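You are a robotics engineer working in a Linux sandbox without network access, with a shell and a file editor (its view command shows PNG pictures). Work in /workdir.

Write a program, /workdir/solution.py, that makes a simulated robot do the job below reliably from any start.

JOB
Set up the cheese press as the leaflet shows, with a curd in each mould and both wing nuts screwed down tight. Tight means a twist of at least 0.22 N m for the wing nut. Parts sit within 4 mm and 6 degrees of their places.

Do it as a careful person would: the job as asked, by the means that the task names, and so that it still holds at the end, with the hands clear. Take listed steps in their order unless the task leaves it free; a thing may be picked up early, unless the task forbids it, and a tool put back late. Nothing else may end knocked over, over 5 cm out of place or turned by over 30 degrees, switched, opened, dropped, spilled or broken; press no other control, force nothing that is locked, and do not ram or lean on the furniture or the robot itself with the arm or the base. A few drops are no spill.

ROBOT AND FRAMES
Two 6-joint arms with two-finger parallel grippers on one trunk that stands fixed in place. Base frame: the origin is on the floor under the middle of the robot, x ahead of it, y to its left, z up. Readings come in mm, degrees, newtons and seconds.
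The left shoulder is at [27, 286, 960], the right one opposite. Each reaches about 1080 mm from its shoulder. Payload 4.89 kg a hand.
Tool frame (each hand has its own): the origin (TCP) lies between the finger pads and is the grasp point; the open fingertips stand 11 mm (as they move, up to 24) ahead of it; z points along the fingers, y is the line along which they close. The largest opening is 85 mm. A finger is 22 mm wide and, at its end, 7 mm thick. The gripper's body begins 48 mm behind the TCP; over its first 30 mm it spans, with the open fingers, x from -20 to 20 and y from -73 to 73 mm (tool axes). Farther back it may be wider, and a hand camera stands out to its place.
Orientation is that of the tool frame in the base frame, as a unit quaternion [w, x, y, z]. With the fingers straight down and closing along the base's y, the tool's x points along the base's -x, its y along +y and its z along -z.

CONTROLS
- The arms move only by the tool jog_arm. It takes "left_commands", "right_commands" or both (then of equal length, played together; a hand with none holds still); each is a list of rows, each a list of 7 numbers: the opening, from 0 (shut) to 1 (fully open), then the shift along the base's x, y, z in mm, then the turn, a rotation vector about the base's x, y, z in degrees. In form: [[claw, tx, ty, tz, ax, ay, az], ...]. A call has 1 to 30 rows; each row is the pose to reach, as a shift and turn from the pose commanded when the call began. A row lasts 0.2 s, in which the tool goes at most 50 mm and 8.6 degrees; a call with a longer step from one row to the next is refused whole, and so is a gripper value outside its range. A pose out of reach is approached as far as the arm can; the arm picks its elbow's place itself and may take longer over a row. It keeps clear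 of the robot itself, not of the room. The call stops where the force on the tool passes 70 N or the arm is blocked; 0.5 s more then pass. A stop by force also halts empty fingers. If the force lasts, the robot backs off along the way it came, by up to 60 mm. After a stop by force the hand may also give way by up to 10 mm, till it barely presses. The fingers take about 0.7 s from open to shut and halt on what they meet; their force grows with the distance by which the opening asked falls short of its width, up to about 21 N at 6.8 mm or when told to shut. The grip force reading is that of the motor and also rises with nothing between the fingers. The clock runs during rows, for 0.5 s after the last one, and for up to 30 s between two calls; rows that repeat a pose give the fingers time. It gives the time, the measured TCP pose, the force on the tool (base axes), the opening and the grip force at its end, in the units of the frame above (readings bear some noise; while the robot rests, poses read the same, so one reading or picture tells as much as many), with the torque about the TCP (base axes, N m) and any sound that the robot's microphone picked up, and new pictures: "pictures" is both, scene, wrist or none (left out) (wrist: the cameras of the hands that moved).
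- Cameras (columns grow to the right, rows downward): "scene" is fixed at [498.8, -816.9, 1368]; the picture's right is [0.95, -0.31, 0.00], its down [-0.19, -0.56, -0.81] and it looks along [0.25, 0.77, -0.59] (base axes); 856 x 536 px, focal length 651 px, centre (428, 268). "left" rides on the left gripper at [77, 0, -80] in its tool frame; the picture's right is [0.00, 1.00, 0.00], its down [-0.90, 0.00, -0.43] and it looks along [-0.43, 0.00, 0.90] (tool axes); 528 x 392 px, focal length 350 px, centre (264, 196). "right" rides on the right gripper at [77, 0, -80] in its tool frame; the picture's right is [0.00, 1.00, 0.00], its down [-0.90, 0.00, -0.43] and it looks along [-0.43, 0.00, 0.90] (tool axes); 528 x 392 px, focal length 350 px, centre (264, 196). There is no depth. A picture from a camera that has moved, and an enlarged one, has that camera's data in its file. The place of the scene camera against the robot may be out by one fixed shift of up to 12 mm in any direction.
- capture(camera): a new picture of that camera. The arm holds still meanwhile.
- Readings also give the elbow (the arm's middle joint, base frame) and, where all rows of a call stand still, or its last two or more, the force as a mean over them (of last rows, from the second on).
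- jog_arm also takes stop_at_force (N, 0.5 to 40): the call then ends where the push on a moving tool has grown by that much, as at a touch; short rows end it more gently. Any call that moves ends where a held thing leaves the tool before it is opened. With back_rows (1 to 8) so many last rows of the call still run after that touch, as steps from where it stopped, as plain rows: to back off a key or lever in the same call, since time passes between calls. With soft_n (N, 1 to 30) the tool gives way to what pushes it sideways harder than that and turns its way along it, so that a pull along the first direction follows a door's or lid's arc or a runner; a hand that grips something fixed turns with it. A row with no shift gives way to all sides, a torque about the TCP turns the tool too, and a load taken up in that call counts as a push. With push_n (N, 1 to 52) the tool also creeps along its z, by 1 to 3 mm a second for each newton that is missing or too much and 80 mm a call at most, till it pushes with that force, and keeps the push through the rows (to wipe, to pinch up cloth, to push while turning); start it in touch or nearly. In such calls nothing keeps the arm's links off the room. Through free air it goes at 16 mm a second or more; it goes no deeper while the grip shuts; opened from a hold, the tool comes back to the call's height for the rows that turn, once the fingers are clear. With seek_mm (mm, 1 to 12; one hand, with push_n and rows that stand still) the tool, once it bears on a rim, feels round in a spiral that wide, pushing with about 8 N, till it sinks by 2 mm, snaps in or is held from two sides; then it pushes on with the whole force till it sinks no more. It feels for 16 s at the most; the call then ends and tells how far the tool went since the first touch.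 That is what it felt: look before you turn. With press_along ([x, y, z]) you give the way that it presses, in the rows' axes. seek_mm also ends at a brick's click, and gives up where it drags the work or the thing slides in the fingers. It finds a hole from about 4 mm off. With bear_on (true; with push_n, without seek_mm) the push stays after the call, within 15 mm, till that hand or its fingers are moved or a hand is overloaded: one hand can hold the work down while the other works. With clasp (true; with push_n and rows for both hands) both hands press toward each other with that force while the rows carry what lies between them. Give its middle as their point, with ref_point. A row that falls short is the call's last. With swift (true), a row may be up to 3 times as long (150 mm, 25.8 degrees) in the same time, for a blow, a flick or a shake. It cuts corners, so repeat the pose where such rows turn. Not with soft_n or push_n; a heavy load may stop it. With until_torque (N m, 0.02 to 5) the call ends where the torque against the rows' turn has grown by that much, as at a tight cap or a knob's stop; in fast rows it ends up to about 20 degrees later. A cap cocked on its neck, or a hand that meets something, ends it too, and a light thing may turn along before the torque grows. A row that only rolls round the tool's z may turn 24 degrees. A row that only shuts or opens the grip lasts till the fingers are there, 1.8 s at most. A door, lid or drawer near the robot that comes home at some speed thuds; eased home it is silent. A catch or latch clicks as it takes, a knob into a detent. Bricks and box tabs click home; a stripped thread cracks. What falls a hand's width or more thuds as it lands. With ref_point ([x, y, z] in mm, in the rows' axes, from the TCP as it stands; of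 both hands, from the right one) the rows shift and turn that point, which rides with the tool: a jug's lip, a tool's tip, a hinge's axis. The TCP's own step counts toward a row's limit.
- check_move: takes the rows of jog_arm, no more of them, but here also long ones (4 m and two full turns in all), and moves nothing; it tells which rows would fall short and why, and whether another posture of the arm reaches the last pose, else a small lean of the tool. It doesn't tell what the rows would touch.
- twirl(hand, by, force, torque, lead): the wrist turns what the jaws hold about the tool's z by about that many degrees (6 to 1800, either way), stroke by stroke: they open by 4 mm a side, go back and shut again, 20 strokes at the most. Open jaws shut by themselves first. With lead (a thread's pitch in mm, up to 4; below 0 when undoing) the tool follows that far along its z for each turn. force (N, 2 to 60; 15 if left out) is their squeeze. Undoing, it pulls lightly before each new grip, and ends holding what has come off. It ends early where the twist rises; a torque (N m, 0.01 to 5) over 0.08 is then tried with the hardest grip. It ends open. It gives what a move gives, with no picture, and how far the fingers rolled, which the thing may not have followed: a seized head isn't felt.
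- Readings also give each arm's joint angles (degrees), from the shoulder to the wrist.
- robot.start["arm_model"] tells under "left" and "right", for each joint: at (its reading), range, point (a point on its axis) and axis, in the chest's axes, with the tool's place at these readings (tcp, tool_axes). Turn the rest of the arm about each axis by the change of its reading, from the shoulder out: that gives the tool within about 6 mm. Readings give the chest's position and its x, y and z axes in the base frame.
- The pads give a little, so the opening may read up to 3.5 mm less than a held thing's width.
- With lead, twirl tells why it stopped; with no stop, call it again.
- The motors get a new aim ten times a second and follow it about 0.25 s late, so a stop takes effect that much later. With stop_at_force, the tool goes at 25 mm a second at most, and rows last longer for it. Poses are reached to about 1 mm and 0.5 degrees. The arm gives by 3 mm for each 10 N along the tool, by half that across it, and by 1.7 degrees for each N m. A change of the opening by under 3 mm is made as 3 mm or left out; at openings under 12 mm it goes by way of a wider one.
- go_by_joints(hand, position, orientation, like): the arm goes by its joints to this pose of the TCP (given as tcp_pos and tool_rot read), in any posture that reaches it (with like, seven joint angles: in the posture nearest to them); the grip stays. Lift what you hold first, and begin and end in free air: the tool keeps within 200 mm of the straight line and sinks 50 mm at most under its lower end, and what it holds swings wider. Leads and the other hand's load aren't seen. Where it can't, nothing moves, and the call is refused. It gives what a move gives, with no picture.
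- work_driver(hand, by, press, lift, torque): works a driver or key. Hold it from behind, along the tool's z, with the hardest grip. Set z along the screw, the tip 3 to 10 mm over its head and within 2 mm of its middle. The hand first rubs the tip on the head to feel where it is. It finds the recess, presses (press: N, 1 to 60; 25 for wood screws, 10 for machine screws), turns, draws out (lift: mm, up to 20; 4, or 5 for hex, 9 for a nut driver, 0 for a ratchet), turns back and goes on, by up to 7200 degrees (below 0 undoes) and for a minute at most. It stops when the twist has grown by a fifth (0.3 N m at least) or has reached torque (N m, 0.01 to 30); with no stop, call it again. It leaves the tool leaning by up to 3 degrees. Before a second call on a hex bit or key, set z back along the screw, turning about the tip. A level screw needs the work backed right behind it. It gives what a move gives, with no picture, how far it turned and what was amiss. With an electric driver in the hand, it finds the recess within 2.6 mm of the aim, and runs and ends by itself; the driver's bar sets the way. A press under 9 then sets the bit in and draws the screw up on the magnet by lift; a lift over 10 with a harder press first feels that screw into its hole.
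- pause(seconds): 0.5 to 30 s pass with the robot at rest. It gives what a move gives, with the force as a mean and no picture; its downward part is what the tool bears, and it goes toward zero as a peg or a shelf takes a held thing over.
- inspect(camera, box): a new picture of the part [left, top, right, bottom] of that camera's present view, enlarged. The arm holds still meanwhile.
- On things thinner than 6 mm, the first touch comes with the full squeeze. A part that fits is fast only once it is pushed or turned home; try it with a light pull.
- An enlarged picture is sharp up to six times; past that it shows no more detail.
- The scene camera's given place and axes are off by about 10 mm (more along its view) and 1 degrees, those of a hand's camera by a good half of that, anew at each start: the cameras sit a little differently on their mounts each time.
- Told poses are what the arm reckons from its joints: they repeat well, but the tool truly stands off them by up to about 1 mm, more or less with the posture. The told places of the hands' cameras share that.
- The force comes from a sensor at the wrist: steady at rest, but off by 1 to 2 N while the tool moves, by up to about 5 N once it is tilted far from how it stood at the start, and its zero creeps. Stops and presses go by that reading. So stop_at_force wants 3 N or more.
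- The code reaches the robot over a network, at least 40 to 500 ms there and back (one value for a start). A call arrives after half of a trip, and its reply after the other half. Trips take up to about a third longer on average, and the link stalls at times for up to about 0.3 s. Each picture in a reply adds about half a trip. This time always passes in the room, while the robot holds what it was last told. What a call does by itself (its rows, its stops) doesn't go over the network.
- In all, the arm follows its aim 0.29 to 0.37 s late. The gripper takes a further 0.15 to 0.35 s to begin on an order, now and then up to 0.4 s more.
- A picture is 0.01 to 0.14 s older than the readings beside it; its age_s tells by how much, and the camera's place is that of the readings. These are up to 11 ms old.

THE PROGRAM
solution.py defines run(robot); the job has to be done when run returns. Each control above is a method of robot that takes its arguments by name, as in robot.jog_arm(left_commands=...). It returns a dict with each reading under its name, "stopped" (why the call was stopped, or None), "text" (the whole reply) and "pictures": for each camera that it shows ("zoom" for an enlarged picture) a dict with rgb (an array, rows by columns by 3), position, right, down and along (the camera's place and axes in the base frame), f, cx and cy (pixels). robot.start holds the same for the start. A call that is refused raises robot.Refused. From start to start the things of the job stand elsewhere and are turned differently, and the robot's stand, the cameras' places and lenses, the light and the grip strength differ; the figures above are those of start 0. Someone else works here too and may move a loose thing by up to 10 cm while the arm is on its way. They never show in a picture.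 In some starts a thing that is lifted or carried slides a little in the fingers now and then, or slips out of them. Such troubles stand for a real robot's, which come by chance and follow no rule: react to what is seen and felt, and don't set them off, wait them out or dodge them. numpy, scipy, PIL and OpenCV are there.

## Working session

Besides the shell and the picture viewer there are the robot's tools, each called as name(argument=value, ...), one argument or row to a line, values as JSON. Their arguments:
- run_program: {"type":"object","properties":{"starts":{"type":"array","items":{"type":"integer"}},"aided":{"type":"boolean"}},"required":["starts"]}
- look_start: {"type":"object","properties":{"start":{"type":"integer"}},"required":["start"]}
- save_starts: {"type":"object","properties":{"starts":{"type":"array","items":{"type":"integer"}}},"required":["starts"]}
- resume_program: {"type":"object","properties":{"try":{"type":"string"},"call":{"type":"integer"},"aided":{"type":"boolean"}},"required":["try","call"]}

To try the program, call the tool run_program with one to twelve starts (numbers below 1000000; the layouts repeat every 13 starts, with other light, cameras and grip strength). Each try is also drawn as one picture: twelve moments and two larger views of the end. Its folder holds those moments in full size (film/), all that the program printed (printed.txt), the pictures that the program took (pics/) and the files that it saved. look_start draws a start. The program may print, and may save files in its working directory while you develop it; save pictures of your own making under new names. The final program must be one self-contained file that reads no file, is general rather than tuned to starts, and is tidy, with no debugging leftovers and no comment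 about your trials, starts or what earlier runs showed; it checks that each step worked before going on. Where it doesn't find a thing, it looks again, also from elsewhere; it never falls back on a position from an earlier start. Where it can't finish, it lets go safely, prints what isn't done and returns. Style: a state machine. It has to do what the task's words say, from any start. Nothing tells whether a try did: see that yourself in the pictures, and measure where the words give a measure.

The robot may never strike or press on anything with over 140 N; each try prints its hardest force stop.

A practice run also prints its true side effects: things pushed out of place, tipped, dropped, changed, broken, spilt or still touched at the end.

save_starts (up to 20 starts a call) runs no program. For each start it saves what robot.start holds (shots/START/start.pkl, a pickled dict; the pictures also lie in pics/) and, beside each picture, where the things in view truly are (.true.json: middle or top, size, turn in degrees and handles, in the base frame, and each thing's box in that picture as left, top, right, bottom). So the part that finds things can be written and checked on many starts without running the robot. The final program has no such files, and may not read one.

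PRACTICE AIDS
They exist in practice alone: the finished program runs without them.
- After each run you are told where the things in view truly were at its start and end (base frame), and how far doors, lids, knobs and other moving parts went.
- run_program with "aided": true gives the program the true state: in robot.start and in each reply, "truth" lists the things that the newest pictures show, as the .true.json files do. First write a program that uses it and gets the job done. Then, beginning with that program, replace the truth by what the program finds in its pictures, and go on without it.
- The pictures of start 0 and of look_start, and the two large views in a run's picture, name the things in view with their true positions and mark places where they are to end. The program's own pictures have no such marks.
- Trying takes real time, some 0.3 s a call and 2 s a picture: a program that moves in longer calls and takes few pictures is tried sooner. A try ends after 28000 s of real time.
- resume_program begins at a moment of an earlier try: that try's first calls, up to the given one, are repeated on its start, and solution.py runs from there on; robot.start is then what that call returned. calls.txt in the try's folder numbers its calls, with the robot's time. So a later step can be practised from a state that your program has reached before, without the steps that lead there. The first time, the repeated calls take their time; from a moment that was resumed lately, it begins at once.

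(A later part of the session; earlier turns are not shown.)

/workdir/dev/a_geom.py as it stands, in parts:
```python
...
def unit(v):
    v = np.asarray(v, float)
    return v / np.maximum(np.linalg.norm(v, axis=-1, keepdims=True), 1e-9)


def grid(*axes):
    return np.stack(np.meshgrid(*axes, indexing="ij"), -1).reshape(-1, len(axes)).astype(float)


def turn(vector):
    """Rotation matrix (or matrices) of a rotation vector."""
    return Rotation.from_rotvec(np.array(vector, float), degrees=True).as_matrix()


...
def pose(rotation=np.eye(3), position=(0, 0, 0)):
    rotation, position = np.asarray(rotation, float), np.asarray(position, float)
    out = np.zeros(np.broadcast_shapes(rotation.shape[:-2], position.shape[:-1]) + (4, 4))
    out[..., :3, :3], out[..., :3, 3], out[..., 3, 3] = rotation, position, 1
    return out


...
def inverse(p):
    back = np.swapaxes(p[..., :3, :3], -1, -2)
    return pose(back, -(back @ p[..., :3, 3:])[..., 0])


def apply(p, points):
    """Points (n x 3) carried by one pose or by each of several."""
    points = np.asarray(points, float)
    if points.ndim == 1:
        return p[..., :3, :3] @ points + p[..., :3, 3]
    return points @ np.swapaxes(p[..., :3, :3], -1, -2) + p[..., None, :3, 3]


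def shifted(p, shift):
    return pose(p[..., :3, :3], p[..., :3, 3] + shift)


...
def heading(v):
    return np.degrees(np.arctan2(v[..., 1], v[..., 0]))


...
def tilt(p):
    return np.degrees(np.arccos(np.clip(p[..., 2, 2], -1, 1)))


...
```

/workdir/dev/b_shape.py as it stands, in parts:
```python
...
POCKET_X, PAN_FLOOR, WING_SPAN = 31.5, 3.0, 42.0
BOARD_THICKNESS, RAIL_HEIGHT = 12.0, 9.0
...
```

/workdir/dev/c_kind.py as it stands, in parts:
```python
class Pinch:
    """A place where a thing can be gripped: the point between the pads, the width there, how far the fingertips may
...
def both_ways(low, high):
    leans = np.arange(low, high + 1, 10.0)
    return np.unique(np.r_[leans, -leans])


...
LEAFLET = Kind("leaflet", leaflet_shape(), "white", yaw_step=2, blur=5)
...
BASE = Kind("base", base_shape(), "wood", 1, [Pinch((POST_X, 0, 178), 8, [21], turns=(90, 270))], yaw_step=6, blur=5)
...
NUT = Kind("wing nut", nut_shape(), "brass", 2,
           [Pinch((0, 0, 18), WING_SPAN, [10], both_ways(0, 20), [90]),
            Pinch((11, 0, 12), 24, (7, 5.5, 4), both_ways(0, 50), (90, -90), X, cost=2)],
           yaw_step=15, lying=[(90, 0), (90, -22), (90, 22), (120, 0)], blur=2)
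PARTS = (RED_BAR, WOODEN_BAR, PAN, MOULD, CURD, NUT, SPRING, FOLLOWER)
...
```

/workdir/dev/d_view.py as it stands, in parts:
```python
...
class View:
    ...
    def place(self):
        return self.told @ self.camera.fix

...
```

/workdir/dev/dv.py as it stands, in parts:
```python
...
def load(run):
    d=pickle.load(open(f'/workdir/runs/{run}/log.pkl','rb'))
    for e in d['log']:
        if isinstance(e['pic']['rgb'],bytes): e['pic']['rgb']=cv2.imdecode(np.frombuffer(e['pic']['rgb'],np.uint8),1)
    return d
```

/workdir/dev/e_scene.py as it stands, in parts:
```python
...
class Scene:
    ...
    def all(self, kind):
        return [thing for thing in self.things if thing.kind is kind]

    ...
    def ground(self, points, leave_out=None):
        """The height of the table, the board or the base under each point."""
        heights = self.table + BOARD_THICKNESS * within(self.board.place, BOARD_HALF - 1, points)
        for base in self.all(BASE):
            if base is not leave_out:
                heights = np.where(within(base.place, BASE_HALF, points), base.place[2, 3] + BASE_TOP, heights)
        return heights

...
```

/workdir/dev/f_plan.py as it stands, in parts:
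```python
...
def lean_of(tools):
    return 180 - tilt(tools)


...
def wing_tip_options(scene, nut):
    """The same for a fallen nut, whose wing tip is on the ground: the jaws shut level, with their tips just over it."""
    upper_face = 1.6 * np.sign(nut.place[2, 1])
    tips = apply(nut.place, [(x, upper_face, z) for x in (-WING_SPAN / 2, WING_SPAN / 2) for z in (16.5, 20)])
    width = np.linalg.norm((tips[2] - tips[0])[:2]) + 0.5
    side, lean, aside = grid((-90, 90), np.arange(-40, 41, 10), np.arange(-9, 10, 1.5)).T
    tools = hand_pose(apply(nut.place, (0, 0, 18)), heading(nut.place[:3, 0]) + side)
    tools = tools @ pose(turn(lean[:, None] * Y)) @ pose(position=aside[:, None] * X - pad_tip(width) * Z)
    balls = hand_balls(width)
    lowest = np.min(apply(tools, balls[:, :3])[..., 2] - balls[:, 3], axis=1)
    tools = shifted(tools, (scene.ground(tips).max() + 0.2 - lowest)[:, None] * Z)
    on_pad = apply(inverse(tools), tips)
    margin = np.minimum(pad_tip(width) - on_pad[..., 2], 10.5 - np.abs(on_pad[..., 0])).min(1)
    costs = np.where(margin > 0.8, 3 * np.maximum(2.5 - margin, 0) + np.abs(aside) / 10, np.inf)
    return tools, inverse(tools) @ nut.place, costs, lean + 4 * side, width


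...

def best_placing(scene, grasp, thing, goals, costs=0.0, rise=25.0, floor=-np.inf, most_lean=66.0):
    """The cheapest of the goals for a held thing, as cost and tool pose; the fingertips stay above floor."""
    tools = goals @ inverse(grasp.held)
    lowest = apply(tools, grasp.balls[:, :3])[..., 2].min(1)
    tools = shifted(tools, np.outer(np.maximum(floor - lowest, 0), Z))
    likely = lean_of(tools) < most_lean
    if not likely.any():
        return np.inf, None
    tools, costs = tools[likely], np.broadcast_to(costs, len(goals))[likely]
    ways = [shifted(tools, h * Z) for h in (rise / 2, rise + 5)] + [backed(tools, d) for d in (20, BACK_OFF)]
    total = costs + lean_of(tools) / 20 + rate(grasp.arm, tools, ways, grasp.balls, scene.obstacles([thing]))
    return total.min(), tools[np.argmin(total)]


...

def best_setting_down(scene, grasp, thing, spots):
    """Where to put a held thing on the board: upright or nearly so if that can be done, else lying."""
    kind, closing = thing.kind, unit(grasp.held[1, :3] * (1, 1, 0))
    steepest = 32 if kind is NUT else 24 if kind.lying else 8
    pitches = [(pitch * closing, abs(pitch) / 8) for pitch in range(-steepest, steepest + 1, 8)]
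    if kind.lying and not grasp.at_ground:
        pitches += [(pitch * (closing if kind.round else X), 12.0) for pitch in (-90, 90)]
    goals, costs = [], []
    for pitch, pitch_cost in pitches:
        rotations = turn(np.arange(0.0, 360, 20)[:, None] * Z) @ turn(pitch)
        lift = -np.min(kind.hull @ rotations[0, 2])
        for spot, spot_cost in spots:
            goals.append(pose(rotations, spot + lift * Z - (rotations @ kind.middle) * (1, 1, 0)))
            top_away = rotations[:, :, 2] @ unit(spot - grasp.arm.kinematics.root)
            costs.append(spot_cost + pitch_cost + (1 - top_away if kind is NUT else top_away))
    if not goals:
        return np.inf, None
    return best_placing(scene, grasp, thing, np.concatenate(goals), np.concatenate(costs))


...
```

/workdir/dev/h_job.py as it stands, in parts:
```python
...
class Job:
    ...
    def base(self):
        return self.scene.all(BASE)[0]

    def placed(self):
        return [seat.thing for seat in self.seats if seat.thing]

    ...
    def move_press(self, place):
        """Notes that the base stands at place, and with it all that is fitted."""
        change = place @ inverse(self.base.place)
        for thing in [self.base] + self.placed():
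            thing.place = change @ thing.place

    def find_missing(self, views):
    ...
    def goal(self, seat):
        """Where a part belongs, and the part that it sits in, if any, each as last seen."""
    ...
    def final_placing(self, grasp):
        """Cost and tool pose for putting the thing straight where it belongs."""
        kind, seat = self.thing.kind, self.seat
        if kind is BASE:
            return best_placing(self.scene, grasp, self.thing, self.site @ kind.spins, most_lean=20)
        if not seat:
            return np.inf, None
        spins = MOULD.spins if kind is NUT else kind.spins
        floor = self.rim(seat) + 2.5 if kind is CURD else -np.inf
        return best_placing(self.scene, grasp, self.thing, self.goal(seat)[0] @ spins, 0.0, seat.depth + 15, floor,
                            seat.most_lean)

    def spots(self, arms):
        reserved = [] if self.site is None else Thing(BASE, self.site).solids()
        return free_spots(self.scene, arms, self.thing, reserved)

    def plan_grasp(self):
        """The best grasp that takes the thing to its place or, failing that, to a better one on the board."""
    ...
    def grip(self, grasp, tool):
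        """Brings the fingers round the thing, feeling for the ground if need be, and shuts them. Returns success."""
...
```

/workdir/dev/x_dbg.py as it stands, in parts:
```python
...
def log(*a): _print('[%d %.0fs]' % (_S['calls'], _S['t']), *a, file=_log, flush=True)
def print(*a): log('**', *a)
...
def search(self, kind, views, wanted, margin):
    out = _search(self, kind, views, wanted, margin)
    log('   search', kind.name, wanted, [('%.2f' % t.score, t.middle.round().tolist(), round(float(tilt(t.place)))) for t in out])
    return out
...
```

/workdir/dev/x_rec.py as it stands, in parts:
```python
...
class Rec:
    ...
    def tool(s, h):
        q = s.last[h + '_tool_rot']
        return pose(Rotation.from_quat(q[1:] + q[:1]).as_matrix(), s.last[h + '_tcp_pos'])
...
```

```bash
cd /workdir/runs; awk -F'[[ ]' '$2>=200 && $2<=300' 022_start10/log.txt | grep -v search| cut -c1-170; awk -F'[[ ]' '$2>=366 && $2<=377' 022_start10/log.txt | cut -c1-170;
```

```text
[200 435s]    feel left 3.4 [0.4 0.6 0.6]
[201 437s]    fingers 36 36.4 N 0.0 Tz 0.02 [ 0.5  0.5 -0.7]
[202 438s] CHECK_FITTED follower [745.7 -52.  840.3]
[203 438s]    fit#60 follower 0.78/0.80 moved [ 0.3  0.3 -0. ] 0.1 tilt 0.1 z 79.8 ERR [-0.1  0.4 -0.8] tilt 0
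[203 438s] LOCATE follower [985.5 423.2 756.8]
[207 448s]    fit#61 follower 0.77/0.79 moved [ 0.5  0.3 -0.8] 0.6 tilt 28.7 z -2.1 ERR [0.1 0.5 0. ] tilt 29
[207 448s] TAKE follower [986.1 423.5 756. ]
[207 448s]    grasp left lean 8 cost 0.8 [983.9 428.3 780.3] 22.0 36.0 0 release lean 30 [738.3  11.9 863.9]
[209 453s]    fit#62 follower 0.74/0.76 moved [0.1 0.1 0. ] 1.2 tilt 27.6 z -2.3 ERR [0.1 0.6 0.1] tilt 29
[209 453s]    fit#63 follower 0.76/0.77 moved [0.1 0.  0. ] 0.3 tilt 28.5 z -2.1 ERR [0.1 0.5 0.1] tilt 29
[210 456s]    feel left None [-0.2  0.7 -0.5]
[211 458s]    fingers 0 22.1 N 26.3 Tz -0.01 [-0.2  0.5  0. ]
[212 460s] CARRY follower [986.1 423.5 756.1]
[213 460s]    held#64 follower 0.73 [0.  0.1 0. ] [-0.1  0.6  0.1] | 0.62 [-0.2  0.1 -0. ] [-0.   5.8  0. ] ERR [ 0.2  0.  -0.5] tilt 29
[214 463s]    stop: stopped in row 13 (left hand): the held thing left the tool; the commanded pose is now the [-0.3, 0.5, -0.4] w 0.0 ['heard: thud']
[214 463s] ** Trouble: the left hand did not arrive (stopped in row 13 (left hand): the held thing left the tool; the commanded pose is now the measured one)
[214 463s] RECOVER follower [986.2 424.  780.5]
[215 465s]    fingers 36 36.1 N 0.1 Tz -0.03 [-0.4  0.5 -0.7]
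[216 467s] REVIEW follower [915.1 302.7 847.9]
[248 523s]    fit#65 base 0.76/0.78 moved [0.  0.2 0.1] 0.0 tilt 0.0 z -0.1 ERR [ 0.3 -0.1 -0.2] tilt 0
[248 523s]    fit#66 base 0.76/0.78 moved [ 0. -0. -0.] 0.0 tilt 0.1 z 0.0 ERR [ 0.3 -0.1 -0.1] tilt 0
[248 523s] LOCATE follower [962.6 336.8 760.9]
[250 541s]    fit#67 follower 0.86/0.88 moved [ 0.3  0.1 -0. ] 0.0 tilt 0.0 z 0.4 ERR [-0.2 -0.1 -0.1] tilt 0
[250 541s] TAKE follower [962.8 336.9 760.9]
[250 541s]    grasp left lean 10 cost 0.4 [961.  335.  786.3] 22.0 36.0 0 release lean 10 [743.8  10.8 865.9]
[253 549s]    fit#68 follower 0.88/0.90 moved [-0.1 -0.2  0.2] 0.0 tilt 0.0 z 0.6 ERR [-0.3 -0.3  0. ] tilt 0
[253 549s]    fit#69 follower 0.88/0.89 moved [-0.1 -0.2  0.4] 0.0 tilt 0.0 z 0.8 ERR [-0.3 -0.3  0.3] tilt 0
[254 553s]    feel left None [-0.5  0.1 -0.3]
[255 555s]    fingers 0 21.6 N 26.1 Tz 0.02 [-0.2  0.  -0.8]
[256 557s] CARRY follower [962.7 336.7 761.3]
[257 557s]    held#70 follower 0.85 [-0.  -0.1  0.4] [ 0.2 -0.5  0. ] | 0.72 [-4.9 -0.3  7. ] [-0.   8.5 -0. ] ERR [ 0.2 -0.4 -0.3] tilt 0
[258 561s]    stop: stopped in row 17 (left hand): the held thing left the tool; the commanded pose is now the [-0.7, 0.5, -0.5] w 0.0 ['heard: thud']
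[258 561s] ** Trouble: the left hand did not arrive (stopped in row 17 (left hand): the held thing left the tool; the commanded pose is now the measured one)
[258 561s] RECOVER follower [963.2 336.6 785.7]
[259 562s]    fingers 36 36.1 N 0.0 Tz -0.02 [-0.4  0.5 -0.6]
[260 564s] REVIEW follower [834.  144.6 904.5]
[292 621s]    fit#71 base 0.78/0.79 moved [ 0.1 -0.  -0.1] 0.0 tilt 0.1 z -0.1 ERR [ 0.4 -0.1 -0.2] tilt 0
[292 621s]    fit#72 base 0.78/0.79 moved [ 0. -0. -0.] 0.0 tilt 0.0 z -0.1 ERR [ 0.4 -0.1 -0.3] tilt 0
[292 621s] LOCATE follower [833.9 183.4 761. ]
[294 640s]    fit#73 follower 0.87/0.88 moved [ 0.2 -0.1  0. ] 0.0 tilt 0.0 z 0.6 ERR [0.1 0.3 0.1] tilt 0
[294 640s] TAKE follower [834.1 183.3 761.1]
[294 640s]    grasp left lean 0 cost 0.0 [834.1 183.3 786.7] 22.0 36.0 0 release lean 0 [746.1  12.1 866. ]
[296 644s]    fit#74 follower 0.87/0.89 moved [-0.   0.1  0.1] 0.0 tilt 0.0 z 0.7 ERR [0.1 0.3 0.1] tilt 0
[296 644s]    fit#75 follower 0.88/0.89 moved [ 0.  0. -0.] 0.0 tilt 0.0 z 0.6 ERR [0.1 0.3 0. ] tilt 0
[297 648s]    feel left None [0.  0.2 0.1]
[298 650s]    fingers 0 21.6 N 25.6 Tz 0.03 [0.1 0.4 0.2]
[299 652s] CARRY follower [834.1 183.3 761. ]
[300 652s]    held#76 follower 0.85 [ 0.1 -0.1  0.9] [-0.1 -0.1 -0. ] | 0.77 [-1.  -0.1  2.7] [-0.  4. -0.] ERR [ 0.3 -0.5 -1.3] tilt 0
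[366 784s]    fingers 0 26.0 N 26.1 Tz 0.02 [ 0.  -0.4  0.8]
[367 786s] CARRY red bar [ 945.1 -214.7  757.4]
[368 786s]    held#108 red bar 0.90 [ 0.1 -0.  -0.3] [ 0.   0.1 -0. ] | 0.91 [ 0.3 -0.  -0.1] [ 0.   0.4 -0. ] ERR [-0.   0.5  0.2] tilt 0
[370 795s] FIT_IN red bar [ 945.  -214.5  782.2]
[371 795s]    fit#109 base 0.53/0.69 moved [-0.2 -0.1 -0. ] 0.1 tilt 0.0 z -0.1 ERR [ 0.3  0.3 -0.3] tilt 0
[372 795s]    held#110 red bar 0.78 [ 0.  -0.4 -0.1] [-0.1  1.   0.3] | 0.88 [ 0.8 -0.   6. ] [0.  6.1 0. ] ERR [-0.8  0.3  4.9] tilt 5
[372 795s]    post#111 0.00 0 [0. 0. 0.] [inf inf]
[374 800s]    feel left 6.2 [-0.5 -0.3  0.6]
[375 801s]    fingers 40 40.0 N 0.1 Tz 0.00 [-0.4 -0.8  0.3]
[376 803s] CHECK_FITTED red bar [745.3 -19.8 909.7]
[377 803s]    fit#112 red bar 0.91/0.93 moved [ 0.3  0.2 -0.1] 0.4 tilt 0.1 z 161.8 ERR [-0.4  0.4 -0.4] tilt 0
[377 803s] LOCATE wing nut [ 724.6 -206.3  750.8]
```

```bash
cd /workdir/runs; python3 - <<'E'
import re,glob,numpy as np
from collections import defaultdict
D=defaultdict(list)
for s in range(1,13):
    for l in open(f'022_start{s}/log.txt'):
        m=re.search(r'held#\d+ ([a-z ]+) ([\d.]+) \[([^\]]*)\] \[([^\]]*)\] (\S+) ([\d.]+) \[([^\]]*)\] \[([^\]]*)\]',l)
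        if m and not (s==4 and 'spring' in l):
            f=lambda k:np.array(m.group(k).split(),float)
            D[m.group(1)].append((float(m.group(2)),float(m.group(6))-float(m.group(2)),np.linalg.norm(f(7)),np.linalg.norm(f(8)),s))
for k,v in D.items():
    v=np.array(v); print(k,len(v),'still min %.2f p10 %.2f med %.2f'%(v[:,0].min(),np.percentile(v[:,0],10),np.median(v[:,0])))
    print('   ',[(round(a,2),round(b,1),round(c),int(s)) for _,a,b,c,s in sorted(v.tolist(),key=lambda r:-r[1])[:8]])
E
grep -h "not where" -B2 022_start{3,5,6,7,12}/log.txt | grep -v "nut" | cut -c1-150
```

```text
curd 52 still min 0.67 p10 0.70 med 0.78
    [(0.13, 1.3, 0, 4), (0.11, 1.7, 0, 6), (0.11, 1.6, 0, 11), (0.07, 2.3, 2, 7), (0.06, 1.2, 0, 7), (0.06, 1.2, 0, 4), (0.05, 0.9, 0, 1), (0.05, 1.3, 0, 2)]
base 26 still min 0.26 p10 0.31 med 0.47
    [(0.23, 6.1, 1, 2), (0.17, 9.1, 1, 12), (0.17, 5.7, 1, 1), (0.12, 17.6, 8, 9), (0.11, 5.9, 1, 3), (0.1, 9.4, 1, 4), (0.1, 6.3, 0, 9), (0.08, 16.9, 1, 3)]
pan 41 still min 0.55 p10 0.77 med 0.86
    [(0.09, 0.8, 1, 9), (0.09, 0.9, 0, 11), (0.08, 0.9, 0, 11), (0.06, 0.8, 0, 9), (0.05, 0.8, 0, 9), (0.02, 0.4, 0, 7), (0.02, 0.7, 2, 9), (0.02, 0.4, 0, 9)]
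mould 52 still min 0.75 p10 0.80 med 0.86
    [(0.06, 0.6, 0, 7), (0.06, 0.8, 0, 7), (0.05, 0.7, 1, 5), (0.03, 0.4, 0, 1), (0.03, 0.5, 0, 7), (0.02, 0.4, 0, 1), (0.02, 0.6, 0, 2), (0.02, 0.5, 0, 3)]
follower 48 still min 0.62 p10 0.72 med 0.80
    [(0.08, 1.9, 0, 4), (0.06, 4.3, 4, 2), (0.06, 1.3, 0, 11), (0.04, 1.1, 3, 12), (0.03, 0.7, 1, 3), (0.02, 0.8, 1, 3), (0.02, 0.7, 0, 4), (0.02, 1.0, 0, 5)]
wooden bar 25 still min 0.83 p10 0.90 med 0.96
    [(0.13, 2.6, 3, 2), (0.13, 1.3, 0, 7), (0.04, 1.0, 0, 5), (0.04, 0.8, 0, 5), (0.01, 0.5, 0, 4), (0.01, 0.9, 0, 5), (0.01, 0.0, 0, 6), (0.01, 0.8, 0, 8)]
spring 40 still min 0.53 p10 0.65 med 0.72
    [(0.15, 3.6, 1, 8), (0.11, 5.1, 8, 2), (0.07, 5.6, 6, 2), (0.05, 6.8, 18, 2), (0.05, 6.1, 6, 5), (0.05, 7.4, 9, 6), (0.05, 2.8, 2, 10), (0.05, 3.8, 13, 11)]
red bar 20 still min 0.77 p10 0.79 med 0.87
    [(0.13, 1.1, 0, 2), (0.11, 0.7, 0, 2), (0.1, 6.1, 6, 10), (0.08, 1.1, 0, 7), (0.06, 0.9, 0, 11), (0.05, 1.0, 1, 4), (0.03, 0.5, 0, 4), (0.02, 1.5, 0, 5)]
wing nut 20 still min 0.77 p10 0.80 med 0.85
    [(0.0, 0.1, 2, 6), (-0.01, 0.7, 2, 3), (-0.01, 0.9, 1, 3), (-0.02, 0.9, 2, 7), (-0.02, 1.3, 3, 11), (-0.03, 2.6, 1, 2), (-0.03, 1.1, 3, 7), (-0.04, 1.8, 1, 11)]
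[221 459s]    grasp left lean 0 cost 0.0 [908.5 376.3 786.2] 22.0 36.0 0 release lean 0 [776.6  30.6 866.1]
[223 462s]    fit#68 follower 0.00/0.01 moved [ 0.3 -0.4  0. ] 0.0 tilt 0.0 z 0.1 ERR [-35.2  56.8  -0.4] tilt 0
[223 462s] ** The follower is not where it was.
--
--
[103 266s]    grasp left lean 0 cost 0.0 [685.3 304.9 799.3] 51.0 65.0 0 release lean 0 [709.9 -41.9 830.9]
[105 273s]    fit#16 mould 0.00/0.05 moved [-1.1  0.2  0. ] 0.0 tilt 0.0 z 0.7 ERR [-67.8  21.1   0.1] tilt 0
[105 273s] ** The mould is not where it was.
--
[269 652s]    held#78 wooden bar 0.94 [ 0.1 -0.  -0.4] [-0.   0.1  0. ] | 0.95 [ 0.5 -0.  -0.8] [-0.  0.  0.] ERR [-0.3 -0.1  0.5] tilt 0
[269 652s]    post#79 0.00 0 [0. 0. 0.] [inf inf]
[269 652s] ** Trouble: the press is not where it was
--
[138 333s]    grasp left lean 0 cost 0.0 [733.4 273.2 798.8] 51.0 65.0 0 release lean 0 [750.3 -68.7 830.6]
[140 336s]    fit#30 mould 0.00/0.05 moved [0.6 0.7 0. ] 0.0 tilt 0.0 z 0.2 ERR [-31.   75.9  -0.4] tilt 0
[140 336s] ** The mould is not where it was.
--
[142 315s]    grasp left lean 0 cost 0.0 [734.3 206.2 797.7] 42.0 56.0 0 release lean 0 [812.1  -4.7 856.2]
[144 318s]    fit#45 curd 0.00/0.03 moved [ 0.2 -1.6 -0. ] 0.0 tilt 0.0 z -0.3 ERR [-64.5  63.6  -0.7] tilt 0
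[144 318s] ** The curd is not where it was.
--
--
--
[437 928s]    grasp right lean 0 cost 0.1 [ 685.1 -213.9  769.9] 42.0 56.0 0 release lean 0 [782.3  45.7 954.1]
--
[124 266s]    grasp left lean 10 cost 0.4 [836.   49.2 798.5] 42.0 56.0 0 release lean 10 [ 745.8 -161.3  858.3]
[126 269s]    fit#37 curd 0.00/0.03 moved [-1.4 -1.6  0. ] 0.0 tilt 0.0 z 0.4 ERR [-41.8 -93.7   0.4] tilt 0
[126 269s] ** The curd is not where it was.
--
```

```bash
cd /workdir; cat dev/t8.py dev/dv.py dev/base0.py | head -90; grep -h "search wing nut" runs/022_start{5,6,11}/log.txt | cut -c1-140; awk -F'[[ ]' '$2>=424 && $2<=428' runs/022_start6/log.txt | cut -c1-150; ls runs/022_start6/st runs/022_start5/st runs/022_start12/st runs/022_start4/st | tr '\n' ' '
```

```text
import sys,time
exec(''.join(open('/workdir/dev/'+f).read() for f in('a_geom.py','b_shape.py','c_kind.py','d_view.py','e_scene.py','f_plan.py','g_arm.py','h_job.py','x_id.py')))
KN={'cheese press base':BASE,'red top bar':RED_BAR,'wooden press bar':WOODEN_BAR,'whey pan':PAN,'cheese mould':MOULD,'fresh curd':CURD,'wing nut':NUT,'press spring':SPRING,'press follower':FOLLOWER,'cheese press leaflet':LEAFLET}
L=pickle.load(open('layouts.pkl','rb'))
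class R: pass
def scene_of(s):
    d=load(('005' if 1<=s<=4 else '006')+'_start%d'%s)
    t=[t for t in d['truth'] if 'board' in t['name']][0]; sc=Scene(flat_pose(*t['centre'][:2],730,t['yaw']))
    for t in L[s]+[t for t in d['truth'] if 'leaflet' in t['name']][:1]:
        if t['name'] not in KN: continue
        k=KN[t['name']]
        if k is LEAFLET and sc.all(k): continue
        Rm=turn(t['yaw']*Z)
        if t['tilt']>60: Rm=Rm@turn(90*X)@turn((21 if k is NUT else 0)*Z)
        elif t['tilt']>3:
            q=apply(inverse(sc.board.place),t['centre'])[:2]; i=np.argmax(np.abs(q)-BOARD_HALF); Rm=turn(t['tilt']*np.cross(Z,np.sign(q[i])*sc.board.place[:3,i]))@Rm
        th=Thing(k,pose(Rm,t['centre']-Rm@k.middle)); sc.set_top_outward(th); sc.things.append(th)
    return sc
for s in map(int,sys.argv[1:]):
    r=R(); r.start=pickle.load(open(f'../shots/{s}/start.pkl','rb')); j=Job(r); j.scene=scene_of(s); out=[]; t0=time.time()
    for it in range(40):
        st=j.choose()
        if st!=j.locate: break
        th=j.thing
        try: g=j.plan_grasp()
        except Trouble as e: out.append('!!'+str(e)+str(th.middle)); break
        arm=g.arm; arm.tool=shifted(g.tool,25*Z)
        c,tool=j.final_placing(g); fin=np.isfinite(c)
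        if not fin: c,tool=best_setting_down(j.scene,g,th,j.spots([arm]))
        rt=route(j.scene,arm,shifted(tool,(j.seat.depth+8 if fin and j.seat else 20)*Z),np.vstack([hand_balls(g.width),th.kind.balls(g.held)]),[th],25)
        th.place=tool@g.held
        out.append('%s%s(%s %.0f>%.0f c%.0f/%.0f)'%(th.kind.name[:4],'' if fin else '~%.0f'%tilt(th.place),arm.side[0],lean_of(g.tool),lean_of(tool),g.cost,c)+(str(th.place[:2,3].round())+'%.0f'%heading(th.place[:3,0]) if th.kind is BASE else ''))
        j.scene.level(th,40 if not fin else 3)
        if fin and j.seat: j.seat.thing=th; th.place[2,3]=742+j.seat.z
    print(s,' '.join(out),'%.0fs'%(time.time()-t0))
import pickle,cv2,numpy as np,sys
sys.path.insert(0,'/workdir/dev')
from mont import mont
def load(run):
    d=pickle.load(open(f'/workdir/runs/{run}/log.pkl','rb'))
    for e in d['log']:
        if isinstance(e['pic']['rgb'],bytes): e['pic']['rgb']=cv2.imdecode(np.frombuffer(e['pic']['rgb'],np.uint8),1)
    return d
import numpy as np, pickle, time
from scipy.spatial.transform import Rotation as Rot
def quat(q): return Rot.from_quat([q[1],q[2],q[3],q[0]]).as_matrix()
def rv(v): return Rot.from_rotvec(np.radians(v)).as_matrix()
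DOWN=np.diag([-1.,1,-1])
def tool(yaw=0,lean=0,roll=0): return rv([0,0,yaw])@rv([0,-lean,0])@rv([roll,0,0])@DOWN
class R0:
    def __init__(s,robot):
        s.r=robot; s.last=robot.start; s.claw={'left':1.,'right':1.}; s.log=[]
    def pose(s,h): return np.array(s.last[h+'_tcp_pos']),quat(s.last[h+'_tool_rot'])
    def go(s,h,p,R,claw=None,step=40,**kw):
        p0,R0=s.pose(h); d=np.array(p,float)-p0; w=np.degrees(Rot.from_matrix(R@R0.T).as_rotvec())
        if claw is not None: s.claw[h]=claw
        n=int(max(1,np.ceil(np.linalg.norm(d)/step),np.ceil(np.linalg.norm(w)/8)))
        rows=[[s.claw[h],*(d*k/n),*(w*k/n)] for k in range(1,n+1)]
        rows=[[float(x) for x in r] for r in rows]
        t=time.time()
        for i in range(0,n,30):
            if i: return s.go(h,p,R,claw,step,**kw)
            s.last=s.r.jog_arm(**{h+'_commands':rows[:30]},**kw)
        p1,R1=s.pose(h)
        print(h,'t',s.last['t'],'err',np.round(p1-p,1),np.round(np.degrees(Rot.from_matrix(R1@R.T).as_rotvec()),2),'F',s.last[h+'_ft_force'],'T',s.last[h+'_wrist_torque'],'w',s.last[h+'_width'],s.last[h+'_finger_force'],s.last['stopped'],'rt %.1f'%(time.time()-t))
        return s.last
    def shot(s,cam,name,box=None):
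        t=time.time()
        r=s.r.capture(camera=cam) if box is None else s.r.inspect(camera=cam,box=box)
        pic=list(r['pictures'].values())[0]
        s.log.append(dict(name=name,cam=cam,pic=pic,read={k:v for k,v in s.last.items() if k not in('pictures',)},truth=r.get('truth')))
        print('shot',name,'rt %.1f'%(time.time()-t),[k for k in r if k!='pictures'][:6])
        return pic
    def save(s): pickle.dump(s.log,open('log.pkl','wb'))
[34 59s]    search wing nut 2 [('0.69', [743.0, -225.0, 752.0], 91), ('0.62', [955.0, -184.0, 739.0], 89)]
[82 190s]    search wing nut 2 [('0.67', [746.0, -228.0, 751.0], 90), ('0.57', [955.0, -184.0, 739.0], 90)]
[137 337s]    search wing nut 2 [('0.65', [745.0, -228.0, 751.0], 90), ('0.60', [955.0, -184.0, 739.0], 88)]
[304 723s]    search wing nut 2 [('0.66', [746.0, -228.0, 751.0], 91), ('0.64', [955.0, -184.0, 739.0], 88)]
[418 986s]    search wing nut 2 [('0.70', [692.0, -188.0, 750.0], 119), ('0.59', [955.0, -184.0, 739.0], 88)]
[34 57s]    search wing nut 2 [('0.63', [994.0, -288.0, 751.0], 88), ('0.61', [790.0, -400.0, 751.0], 88)]
[82 181s]    search wing nut 2 [('0.62', [787.0, -401.0, 750.0], 89), ('0.44', [1002.0, -286.0, 750.0], 92)]
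[172 396s]    search wing nut 2 [('0.63', [787.0, -401.0, 750.0], 89)]
[399 883s]    search wing nut 1 []
[424 933s]    search wing nut 1 [('0.51', [1003.0, -288.0, 748.0], 100)]
[462 1010s]    search wing nut 1 []
[34 51s]    search wing nut 2 [('0.69', [711.0, -348.0, 751.0], 90), ('0.59', [958.0, -294.0, 738.0], 90)]
[260 516s]    search wing nut 2 [('0.70', [713.0, -351.0, 750.0], 89), ('0.61', [958.0, -294.0, 738.0], 90)]
[424 933s]    search base 1 []
[424 933s]    fit#124 base 0.70/0.71 moved [ 0.   0.  -0.2] 0.0 tilt 0.1 z -0.2 ERR [ 0.4  0.3 -0.5] tilt 0
[424 933s]    search wing nut 1 [('0.51', [1003.0, -288.0, 748.0], 100)]
[424 933s] LOCATE wing nut [1003.1 -287.7  747.9]
[428 947s]    fit#125 wing nut 0.73/0.75 moved [ 0.2  1.2 -0. ] 14.2 tilt 103.6 z 9.0 ERR [ 0.3  0.5 -0.2] tilt 104
[428 947s] TAKE wing nut [1003.3 -286.5  747.8]
[428 947s] ** Trouble: no way to take the wing nut
[428 947s] RECOVER wing nut [1003.3 -286.5  747.8]
runs/022_start12/st: 105.pkl 122.pkl 158.pkl 174.pkl 192.pkl 209.pkl 226.pkl 243.pkl 260.pkl 277.pkl 293.pkl 310.pkl 34.pkl 358.pkl 394.pkl 430.pkl 52.pkl 71.pkl 88.pkl  runs/022_start4/st: 106.pkl 123.pkl 140.pkl 157.pkl 176.pkl 194.pkl 295.pkl 313.pkl 332.pkl 34.pkl 349.pkl 365.pkl 386.pkl 434.pkl 470.pkl 518.pkl 52.pkl 72.pkl 89.pkl  runs/022_start5/st: 101.pkl 137.pkl 154.pkl 171.pkl 188.pkl 205.pkl 222.pkl 239.pkl 256.pkl 304.pkl 322.pkl 34.pkl 340.pkl 356.pkl 373.pkl 82.pkl  runs/022_start6/st: 102.pkl 119.pkl 136.pkl 172.pkl 189.pkl 206.pkl 223.pkl 240.pkl 257.pkl 274.pkl 291.pkl 308.pkl 324.pkl 34.pkl 341.pkl 357.pkl 374.pkl 399.pkl 424.pkl 82.pkl 
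```

```bash
cd /workdir; cat > dev/st.py <<'E'
import sys,time,pickle
exec(''.join(open('/workdir/dev/'+f).read() for f in('a_geom.py','b_shape.py','c_kind.py','d_view.py','e_scene.py','f_plan.py','g_arm.py','h_job.py')))
np.set_printoptions(precision=1, suppress=True, linewidth=200)
def state(run,call):
    class U(pickle.Unpickler):
        def persistent_load(s, k): return globals()[k]
    done = {}
    def back(o):
        if isinstance(o, (list, tuple)): return type(o)(back(x) for x in o)
        if isinstance(o, dict) and '__cls' in o:
            if id(o) not in done:
                done[id(o)] = x = object.__new__(globals()[o['__cls']]); x.__dict__.update({k: back(v) for k, v in o.items() if k != '__cls'})
            return done[id(o)]
        return o
    return back(U(open('/workdir/runs/%s/st/%d.pkl' % (run,call), 'rb')).load())
def show(j):
    b=j.scene.board.place; print('board',b[:3,3],heading(b[:3,0]))
    for t in j.scene.things: print('  %-11s'%t.kind.name,t.middle,'on board',apply(inverse(b),t.middle),'z axis',(100*t.place[:3,2]).round(),'x',(100*t.place[:3,0]).round(),'P' if t in j.placed() else '')
E
cd dev; python3 - <<'E'
exec(open('st.py').read())
for r,c in (('022_start6',34),('022_start6',424),('022_start5',373),('022_start11',34),('022_start12',358),('022_start4',434)):
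    j=state(r,c); j.scene.things=[t for t in j.scene.things if t.kind in (NUT,BASE,LEAFLET)]; print(r,c); show(j)
E
cd ..; python3 dev/mont.py /tmp/m.png 3 520 runs/022_start6/ov/125.jpg runs/022_start6/film/$(ls runs/022_start6/film | tail -1) runs/022_start5/film/$(ls runs/022_start5/film | tail -1)
```

```text
022_start6 34
board [845.  -60.  729.7] -90.02725286725807
  base        [806.9 -90.  838.7] on board [ 30. -38. 109.] z axis [ -0.  -0. 100.] x [100.   3.   0.] 
  leaflet     [1160.4   -4.9  861.7] on board [-55.2 315.3 132. ] z axis [  0.  -0. 100.] x [  -5. -100.   -0.] 
  wing nut    [ 993.6 -288.2  751.1] on board [228.1 148.7  21.5] z axis [ 54. -84.   4.] x [84. 54.  4.] 
  wing nut    [ 790.4 -399.7  751.3] on board [339.7 -54.5  21.7] z axis [ 40. -92.   4.] x [91. 40.  3.] 
022_start6 424
board [845.  -60.  729.7] -90.02725286725807
  base        [747.4 -99.7 838.5] on board [ 39.8 -97.5 108.8] z axis [ -0.  -0. 100.] x [  -8. -100.   -0.] 
  leaflet     [1160.4   -4.9  861.7] on board [-55.2 315.3 132. ] z axis [  0.  -0. 100.] x [  -5. -100.   -0.] 
  wing nut    [754.  -10.1 935.4] on board [-49.8 -91.1 205.7] z axis [ -0.  -0. 100.] x [-35. -94.  -0.] P
  wing nut    [1003.1 -287.7  747.9] on board [227.6 158.2  18.2] z axis [ 49. -85. -17.] x [ 69.  50. -52.] 
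022_start5 373
board [794.3  -9.8 729.7] -89.9387706160124
  base        [707.4  -9.6 838.8] on board [ -0.3 -86.9 109.2] z axis [  0.  -0. 100.] x [   7. -100.   -0.] 
  leaflet     [1138.4   23.7  861.7] on board [-33.1 344.1 132. ] z axis [  0.   0. 100.] x [  -5. -100.    0.] 
  wing nut    [ 745.7 -227.6  750.8] on board [217.8 -48.9  21.1] z axis [-75. -66.  -2.] x [ 63. -71. -32.] 
  wing nut    [ 955.  -183.9  739.4] on board [174.3 160.5   9.7] z axis [ -7. 100.   3.] x [-93.  -8.  36.] 
022_start11 34
board [791.4 -68.4 729.6] -89.68223976915255
  base        [791.7 -68.1 838.6] on board [ -0.3   0.3 109. ] z axis [ -0.   0. 100.] x [ -1. 100.  -0.] 
  leaflet     [1139.9  -62.2  861.6] on board [ -4.3 348.6 132. ] z axis [ -0.   0. 100.] x [   7. -100.    0.] 
  wing nut    [ 711.5 -347.6  751.2] on board [278.7 -81.5  21.6] z axis [-90. -45.  -1.] x [ 45. -90.   2.] 
  wing nut    [ 958.1 -294.5  738.4] on board [227.  165.5   8.8] z axis [31. 95. -0.] x [-90.  29.  33.] 
022_start12 358
board [847.7 -78.7 730. ] -88.46264214603443
  base        [ 744.9 -132.1  839. ] on board [  50.6 -104.2  108.9] z axis [  0.   0. 100.] x [   7. -100.    0.] 
  leaflet     [1176.5  -92.7  862. ] on board [ 22.8 328.2 132. ] z axis [  0.   0. 100.] x [   5. -100.    0.] 
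  wing nut    [ 800.6 -384.6  751.6] on board [304.5 -55.4  21.6] z axis [ 32. -94. -13.] x [92. 28. 27.] 
  wing nut    [ 811.9 -355.5  754.9] on board [275.7 -43.2  24.9] z axis [  0.   0. 100.] x [-14.  99.  -0.] 
022_start4 434
board [844.1  -9.8 730. ] -90.05696666722955
  base        [743.7 -37.5 838.4] on board [  27.8 -100.4  108.4] z axis [ 1. -0. 99.] x [   1. -102.    0.] 
  leaflet     [1174.     2.8  862. ] on board [-12.9 329.8 132. ] z axis [  0.  -0. 100.] x [  -4. -100.   -0.] 
  wing nut    [ 727.6 -278.8  751.3] on board [ 269.1 -116.3   21.3] z axis [-92. -39.  -1.] x [ 37. -87. -33.] 
  wing nut    [ 759.7 -170.1  754. ] on board [160.4 -84.3  24. ] z axis [  0.  -0. 100.] x [-63.  77.   0.] 
```

View /tmp/m.png

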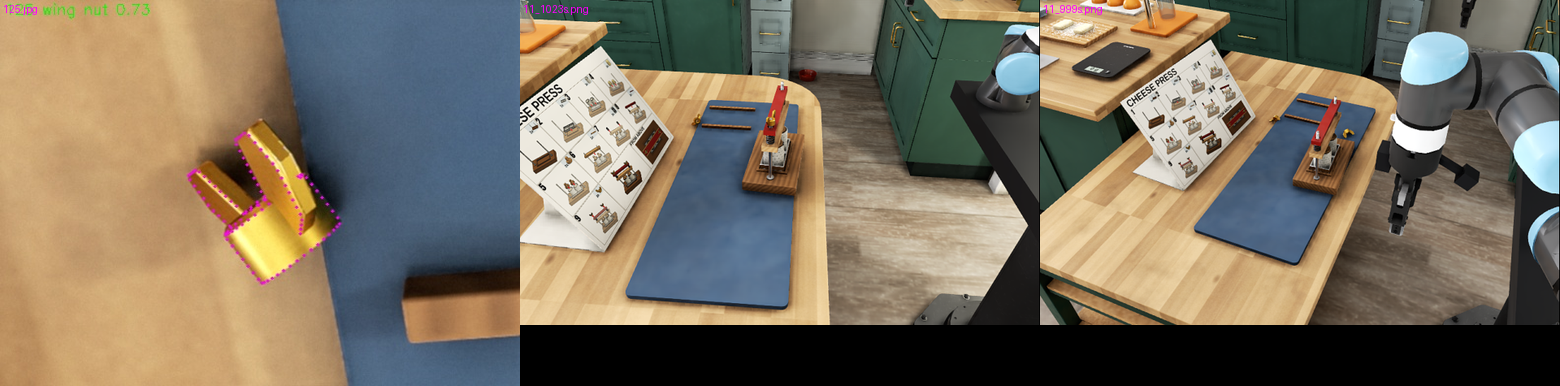

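```bash
cd /workdir/dev; cat > ed.py <<'E'
def sub(f, old, new):
    s=open('/workdir/dev/'+f).read()
    assert s.count(old)==1,(f,s.count(old),old[:60])
    open('/workdir/dev/'+f,'w').write(s.replace(old,new))
E
mkdir -p bak22; cp [a-h]_*.py x_dbg.py bak22/
python3 - <<'E'
from ed import sub
sub('c_kind.py','''           [Pinch((0, 0, 18), WING_SPAN, [10], both_ways(0, 20), [90]),
            Pinch((11, 0, 12), 24, (7, 5.5, 4), both_ways(0, 50), (90, -90), X, cost=2)],
''','''           [Pinch((0, 0, 18), WING_SPAN, [10], both_ways(0, 20), [90]), Pinch((0, 0, 6), 18.6, [4], both_ways(0, 30), cost=2)]
           + [Pinch((11 * k, 0, 12), 24, depths, k * leans, (90, -90), X, cost) for k in (-1, 1) for depths, leans, cost
              in (((5.5, 4), both_ways(0, 50), 2), ((2.5, 1), np.r_[10:31:10], 4), ((9, 7), np.r_[60:81:10], 3))],
''')
sub('f_plan.py','''    side, lean, aside = grid((-90, 90), np.arange(-40, 41, 10), np.arange(-9, 10, 1.5)).T
''','''    side, lean, aside = grid((-90, 90), np.arange(-50, 51, 5), np.arange(-9, 10, 1.5)).T
''')
sub('f_plan.py','''    tips = apply(nut.place, [(x, upper_face, z) for x in (-WING_SPAN / 2, WING_SPAN / 2) for z in (16.5, 20)])
''','''    tips = apply(nut.place, [(x, upper_face, z) for x in (-WING_SPAN / 2, WING_SPAN / 2) for z in (16, 18)])
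''')
sub('f_plan.py','''    costs = np.where(margin > 0.8, 3 * np.maximum(2.5 - margin, 0) + np.abs(aside) / 10, np.inf)
''','''    costs = np.where(margin > 0.8, 2 * np.maximum(4 - margin, 0) + np.abs(aside) / 10, np.inf)
    costs += 30 * (abs(nut.place[2, 0]) > 0.15)
''')
sub('f_plan.py','''    """The same for a fallen nut, whose wing tip is on the ground: the jaws shut level, with their tips just over it."""
''','''    """The same for the wing tips of a fallen nut: the jaws shut level, just over the ground. Unless the wings are
    level too, the nut tends to jump out."""
''')
sub('f_plan.py','''    tools = shifted(tools, np.outer(np.maximum(floor - lowest, 0), Z))
    likely = lean_of(tools) < most_lean
    if not likely.any():
        return np.inf, None
    tools, costs = tools[likely], np.broadcast_to(costs, len(goals))[likely]
''','''    drop = np.maximum(floor - lowest, 0)
    likely = (lean_of(tools) < most_lean) & (drop < most_drop)
    if not likely.any():
        return np.inf, None
    tools, costs = shifted(tools, np.outer(drop, Z))[likely], (costs + 5 * drop / most_drop)[likely]
''')
sub('f_plan.py','''def best_placing(scene, grasp, thing, goals, costs=0.0, rise=25.0, floor=-np.inf, most_lean=66.0):
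    """The cheapest of the goals for a held thing, as cost and tool pose; the fingertips stay above floor."""
''','''def best_placing(scene, grasp, thing, goals, costs=0.0, rise=25.0, most_lean=66.0, floor=-np.inf, most_drop=8.0):
    """The cheapest of the goals for a held thing, as cost and tool pose. The fingertips stay above floor, even if
    the thing has to drop a little."""
''')
sub('f_plan.py','''def best_setting_down(scene, grasp, thing, spots):
    """Where to put a held thing on the board: upright or nearly so if that can be done, else lying."""
    kind, closing = thing.kind, unit(grasp.held[1, :3] * (1, 1, 0))
    steepest = 32 if kind is NUT else 24 if kind.lying else 8
    pitches = [(pitch * closing, abs(pitch) / 8) for pitch in range(-steepest, steepest + 1, 8)]
    if kind.lying and not grasp.at_ground:
        pitches += [(pitch * (closing if kind.round else X), 12.0) for pitch in (-90, 90)]
    goals, costs = [], []
    for pitch, pitch_cost in pitches:
        rotations = turn(np.arange(0.0, 360, 20)[:, None] * Z) @ turn(pitch)
        lift = -np.min(kind.hull @ rotations[0, 2])
        for spot, spot_cost in spots:
            goals.append(pose(rotations, spot + lift * Z - (rotations @ kind.middle) * (1, 1, 0)))
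            top_away = rotations[:, :, 2] @ unit(spot - grasp.arm.kinematics.root)
            costs.append(spot_cost + pitch_cost + (1 - top_away if kind is NUT else top_away))
    if not goals:
        return np.inf, None
    return best_placing(scene, grasp, thing, np.concatenate(goals), np.concatenate(costs))
''','''def ways_to_set_down(kind, grasp):
    """The turns in which a held thing may be let go, with their costs. Upright or nearly so is best. A nut that
    can't be stood up is tipped onto both its wings, which makes them easy to grip."""
    closing = unit(grasp.held[1, :3] * (1, 1, 0))
    steepest = 32 if kind is NUT else 24 if kind.lying else 8
    ways = [(turn(pitch * closing), abs(pitch) / 8) for pitch in range(-steepest, steepest + 1, 8)]
    if kind is NUT:
        ways += [(turn(k * pitch * X) @ turn(roll * Z), 12 + 8 * (roll != 0) + abs(roll) / 20) for k in (-1, 1)
                 for pitch, roll in ((110, 0), (90, -22), (90, 22), (90, -50), (90, 50))]
    elif kind.lying:
        ways += [(turn(pitch * closing), 12.0) for pitch in (-90, 90)]
    return ways


def best_setting_down(scene, grasp, thing, spots):
    """Where and how to put a held thing on the board, as cost and tool pose."""
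    kind, goals, costs = thing.kind, [], []
    for rotation, way_cost in ways_to_set_down(kind, grasp):
        if lean_of(pose(rotation) @ inverse(grasp.held)) > 66:
            continue
        rotations = turn(np.arange(0.0, 360, 20)[:, None] * Z) @ rotation
        lift = -np.min(kind.hull @ rotation[2])
        for spot, spot_cost in spots:
            goals.append(pose(rotations, spot + lift * Z - (rotations @ kind.middle) * (1, 1, 0)))
            top_away = rotations[:, :, 2] @ unit(spot - grasp.arm.kinematics.root)
            costs.append(spot_cost + way_cost + (1 - top_away if kind is NUT else top_away))
    if not goals:
        return np.inf, None
    floor = scene.table + BOARD_THICKNESS + 0.9 if kind is NUT else -np.inf
    return best_placing(scene, grasp, thing, np.concatenate(goals), np.concatenate(costs), floor=floor)
''')
sub('h_job.py','''        return best_placing(self.scene, grasp, self.thing, self.goal(seat)[0] @ spins, 0.0, seat.depth + 15, floor,
                            seat.most_lean)
''','''        return best_placing(self.scene, grasp, self.thing, self.goal(seat)[0] @ spins, 0.0, seat.depth + 15,
                            seat.most_lean, floor, 40)
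''')
sub('h_job.py','''        for thing in [self.base] + self.placed():
            thing.place = change @ thing.place
''','''        self.base.place = place
        for thing in self.placed():
            thing.place = change @ thing.place
''')
E
cat > t9.py <<'E'
exec(open('st.py').read())
j=state('022_start2',244); sc=j.scene; arm=j.arms[1]
nut=sc.all(NUT)[0]; sc.things=[t for t in sc.things if t.kind is not NUT or t is nut]; j.thing=nut; j.seat=j.seats[-1]; j.failed=[]
show(j)
for xy in ((700,-260),(780,-330)):
  for h in range(0,360,30):
    R=turn((h+90)*Z)@turn(123*X); nut.place=pose(R,np.r_[xy,742-np.min(NUT.hull@R[2])])
    t0=time.time()
    try:
        g=j.plan_grasp(); c,tool=best_setting_down(sc,g,nut,j.spots([g.arm]))
        print(xy,'top heading %4.0f'%heading(R[:,2]),g.arm.side,g.family[0],'cost %.1f+%.1f'%(g.cost,c),'lean %.0f -> %.0f'%(lean_of(g.tool),lean_of(tool)),'cam up %.2f %.2f'%(g.tool[2,0],tool[2,0]),'tilt %.0f'%tilt(tool@g.held),'%.1fs'%(time.time()-t0))
    except Trouble as e: print(xy,h,e)
E
export OMP_NUM_THREADS=1 OPENBLAS_NUM_THREADS=1; python3 t9.py
```

```text
board [796.3  45.8 730.5] -89.54689590469509
  base        [753.6  35.4 840.5] on board [ 10.  -42.7 110. ] z axis [ -0.  -0. 100.] x [ 49. -87.  -0.] 
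  leaflet     [1123.4   28.   862.5] on board [ 20.4 327.  132. ] z axis [ -0.  -0. 100.] x [  -5. -100.   -0.] 
  red bar     [754.7  34.5 911.5] on board [ 11.  -41.7 181. ] z axis [ -0.  -0. 100.] x [ 48. -87.   0.] P
  wooden bar  [753.8  35.7 868.5] on board [  9.7 -42.6 138. ] z axis [  0.  -0. 100.] x [-49.  87.   0.] P
  pan         [754.1  36.  779.6] on board [  9.4 -42.3  49.1] z axis [  0.  -0. 100.] x [ 49. -87.  -0.] P
  mould       [738.8  62.6 804.2] on board [-17.3 -57.3  73.7] z axis [  0.  -0. 100.] x [  1. 100.   0.] P
  mould       [770.1   7.9 804.2] on board [ 37.6 -26.5  73.7] z axis [  0.  -0. 100.] x [-87. -49.   0.] P
  curd        [739.6  62.  799.5] on board [-16.6 -56.5  69. ] z axis [  0.  -0. 100.] x [72. 70. -0.] P
  curd        [769.8   9.  799.5] on board [ 36.6 -26.8  69. ] z axis [  0.  -0. 100.] x [71. 70. -0.] P
  wing nut    [ 755.  -212.6  751.5] on board [258.1 -43.3  21. ] z axis [-99.  15.   2.] x [-15. -99.  -0.] 
  spring      [797.5 -45.6 889.8] on board [ 91.4   0.5 159.3] z axis [  0.  -0. 100.] x [ 97. -26.  -0.] P
  spring      [710.2 113.8 889.9] on board [-68.7 -85.5 159.4] z axis [  0.  -0. 100.] x [-87. -49.   0.] P
  follower    [770.8   8.4 842.1] on board [ 37.2 -25.7 111.6] z axis [  0.  -0. 100.] x [51. 86. -0.] P
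  follower    [739.6  62.8 842.1] on board [-17.5 -56.6 111.6] z axis [  0.  -0. 100.] x [72. 70. -0.] P
(700, -260) top heading   -0 right wing tips cost 6.1+7.9 lean 40 -> 51 cam up 0.64 -0.78 tilt 32 1.0s
(700, -260) top heading   30 right wing tips cost 6.0+7.8 lean 40 -> 51 cam up 0.64 -0.78 tilt 32 1.4s
(700, -260) top heading   60 right wing tips cost 5.4+8.5 lean 30 -> 61 cam up -0.50 0.87 tilt 32 1.2s
(700, -260) top heading   90 right wing tips cost 6.0+7.7 lean 40 -> 59 cam up -0.64 0.86 tilt 24 1.7s
(700, -260) top heading  120 right wing tips cost 6.0+7.6 lean 40 -> 59 cam up -0.64 0.86 tilt 24 2.1s
(700, -260) top heading  150 right wing tips cost 6.0+7.6 lean 40 -> 59 cam up -0.64 0.86 tilt 24 1.8s
(700, -260) top heading  180 right wing tips cost 6.0+7.5 lean 40 -> 59 cam up -0.64 0.86 tilt 24 1.5s
(700, -260) top heading -150 right wing tips cost 6.0+7.5 lean 40 -> 59 cam up -0.64 0.86 tilt 24 2.0s
(700, -260) top heading -120 right wing tips cost 6.0+7.6 lean 40 -> 59 cam up -0.64 0.86 tilt 24 1.5s
(700, -260) top heading  -90 right wing tips cost 6.0+7.6 lean 40 -> 59 cam up -0.64 0.86 tilt 24 1.7s
(700, -260) top heading  -60 right wing tips cost 6.0+7.6 lean 40 -> 59 cam up -0.64 0.86 tilt 24 1.7s
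(700, -260) top heading  -30 right wing tips cost 6.0+7.9 lean 40 -> 51 cam up 0.64 -0.78 tilt 32 1.5s
(780, -330) top heading   -0 right wing tips cost 1.0+14.4 lean 0 -> 13 cam up 0.00 -0.22 tilt 110 2.7s
(780, -330) top heading   30 right wing tips cost 4.6+9.9 lean 25 -> 66 cam up -0.42 0.91 tilt 32 0.9s
(780, -330) top heading   60 right wing tips cost 6.0+8.1 lean 40 -> 59 cam up -0.64 0.86 tilt 24 1.3s
(780, -330) top heading   90 right wing tips cost 6.0+8.1 lean 40 -> 59 cam up -0.64 0.86 tilt 24 1.1s
(780, -330) top heading  120 right wing tips cost 6.0+8.1 lean 40 -> 59 cam up -0.64 0.86 tilt 24 1.3s
(780, -330) top heading  150 right wing tips cost 6.0+8.0 lean 40 -> 59 cam up -0.64 0.86 tilt 24 1.5s
(780, -330) top heading  180 right wing tips cost 6.0+8.0 lean 40 -> 59 cam up -0.64 0.86 tilt 24 3.4s
(780, -330) top heading -150 right wing tips cost 6.0+8.1 lean 40 -> 59 cam up -0.64 0.86 tilt 24 4.3s
(780, -330) top heading -120 right wing tips cost 3.7+6.6 lean 50 -> 65 cam up -0.77 0.91 tilt 8 3.7s
(780, -330) top heading  -90 right wing tips cost 3.1+6.8 lean 45 -> 62 cam up -0.71 0.88 tilt 16 3.6s
(780, -330) top heading  -60 right wing tips cost 3.7+6.7 lean 50 -> 65 cam up -0.77 0.91 tilt 8 3.9s
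(780, -330) top heading  -30 right wing tips cost 1.0+14.4 lean 0 -> 13 cam up 0.00 -0.22 tilt 110 3.8s
```

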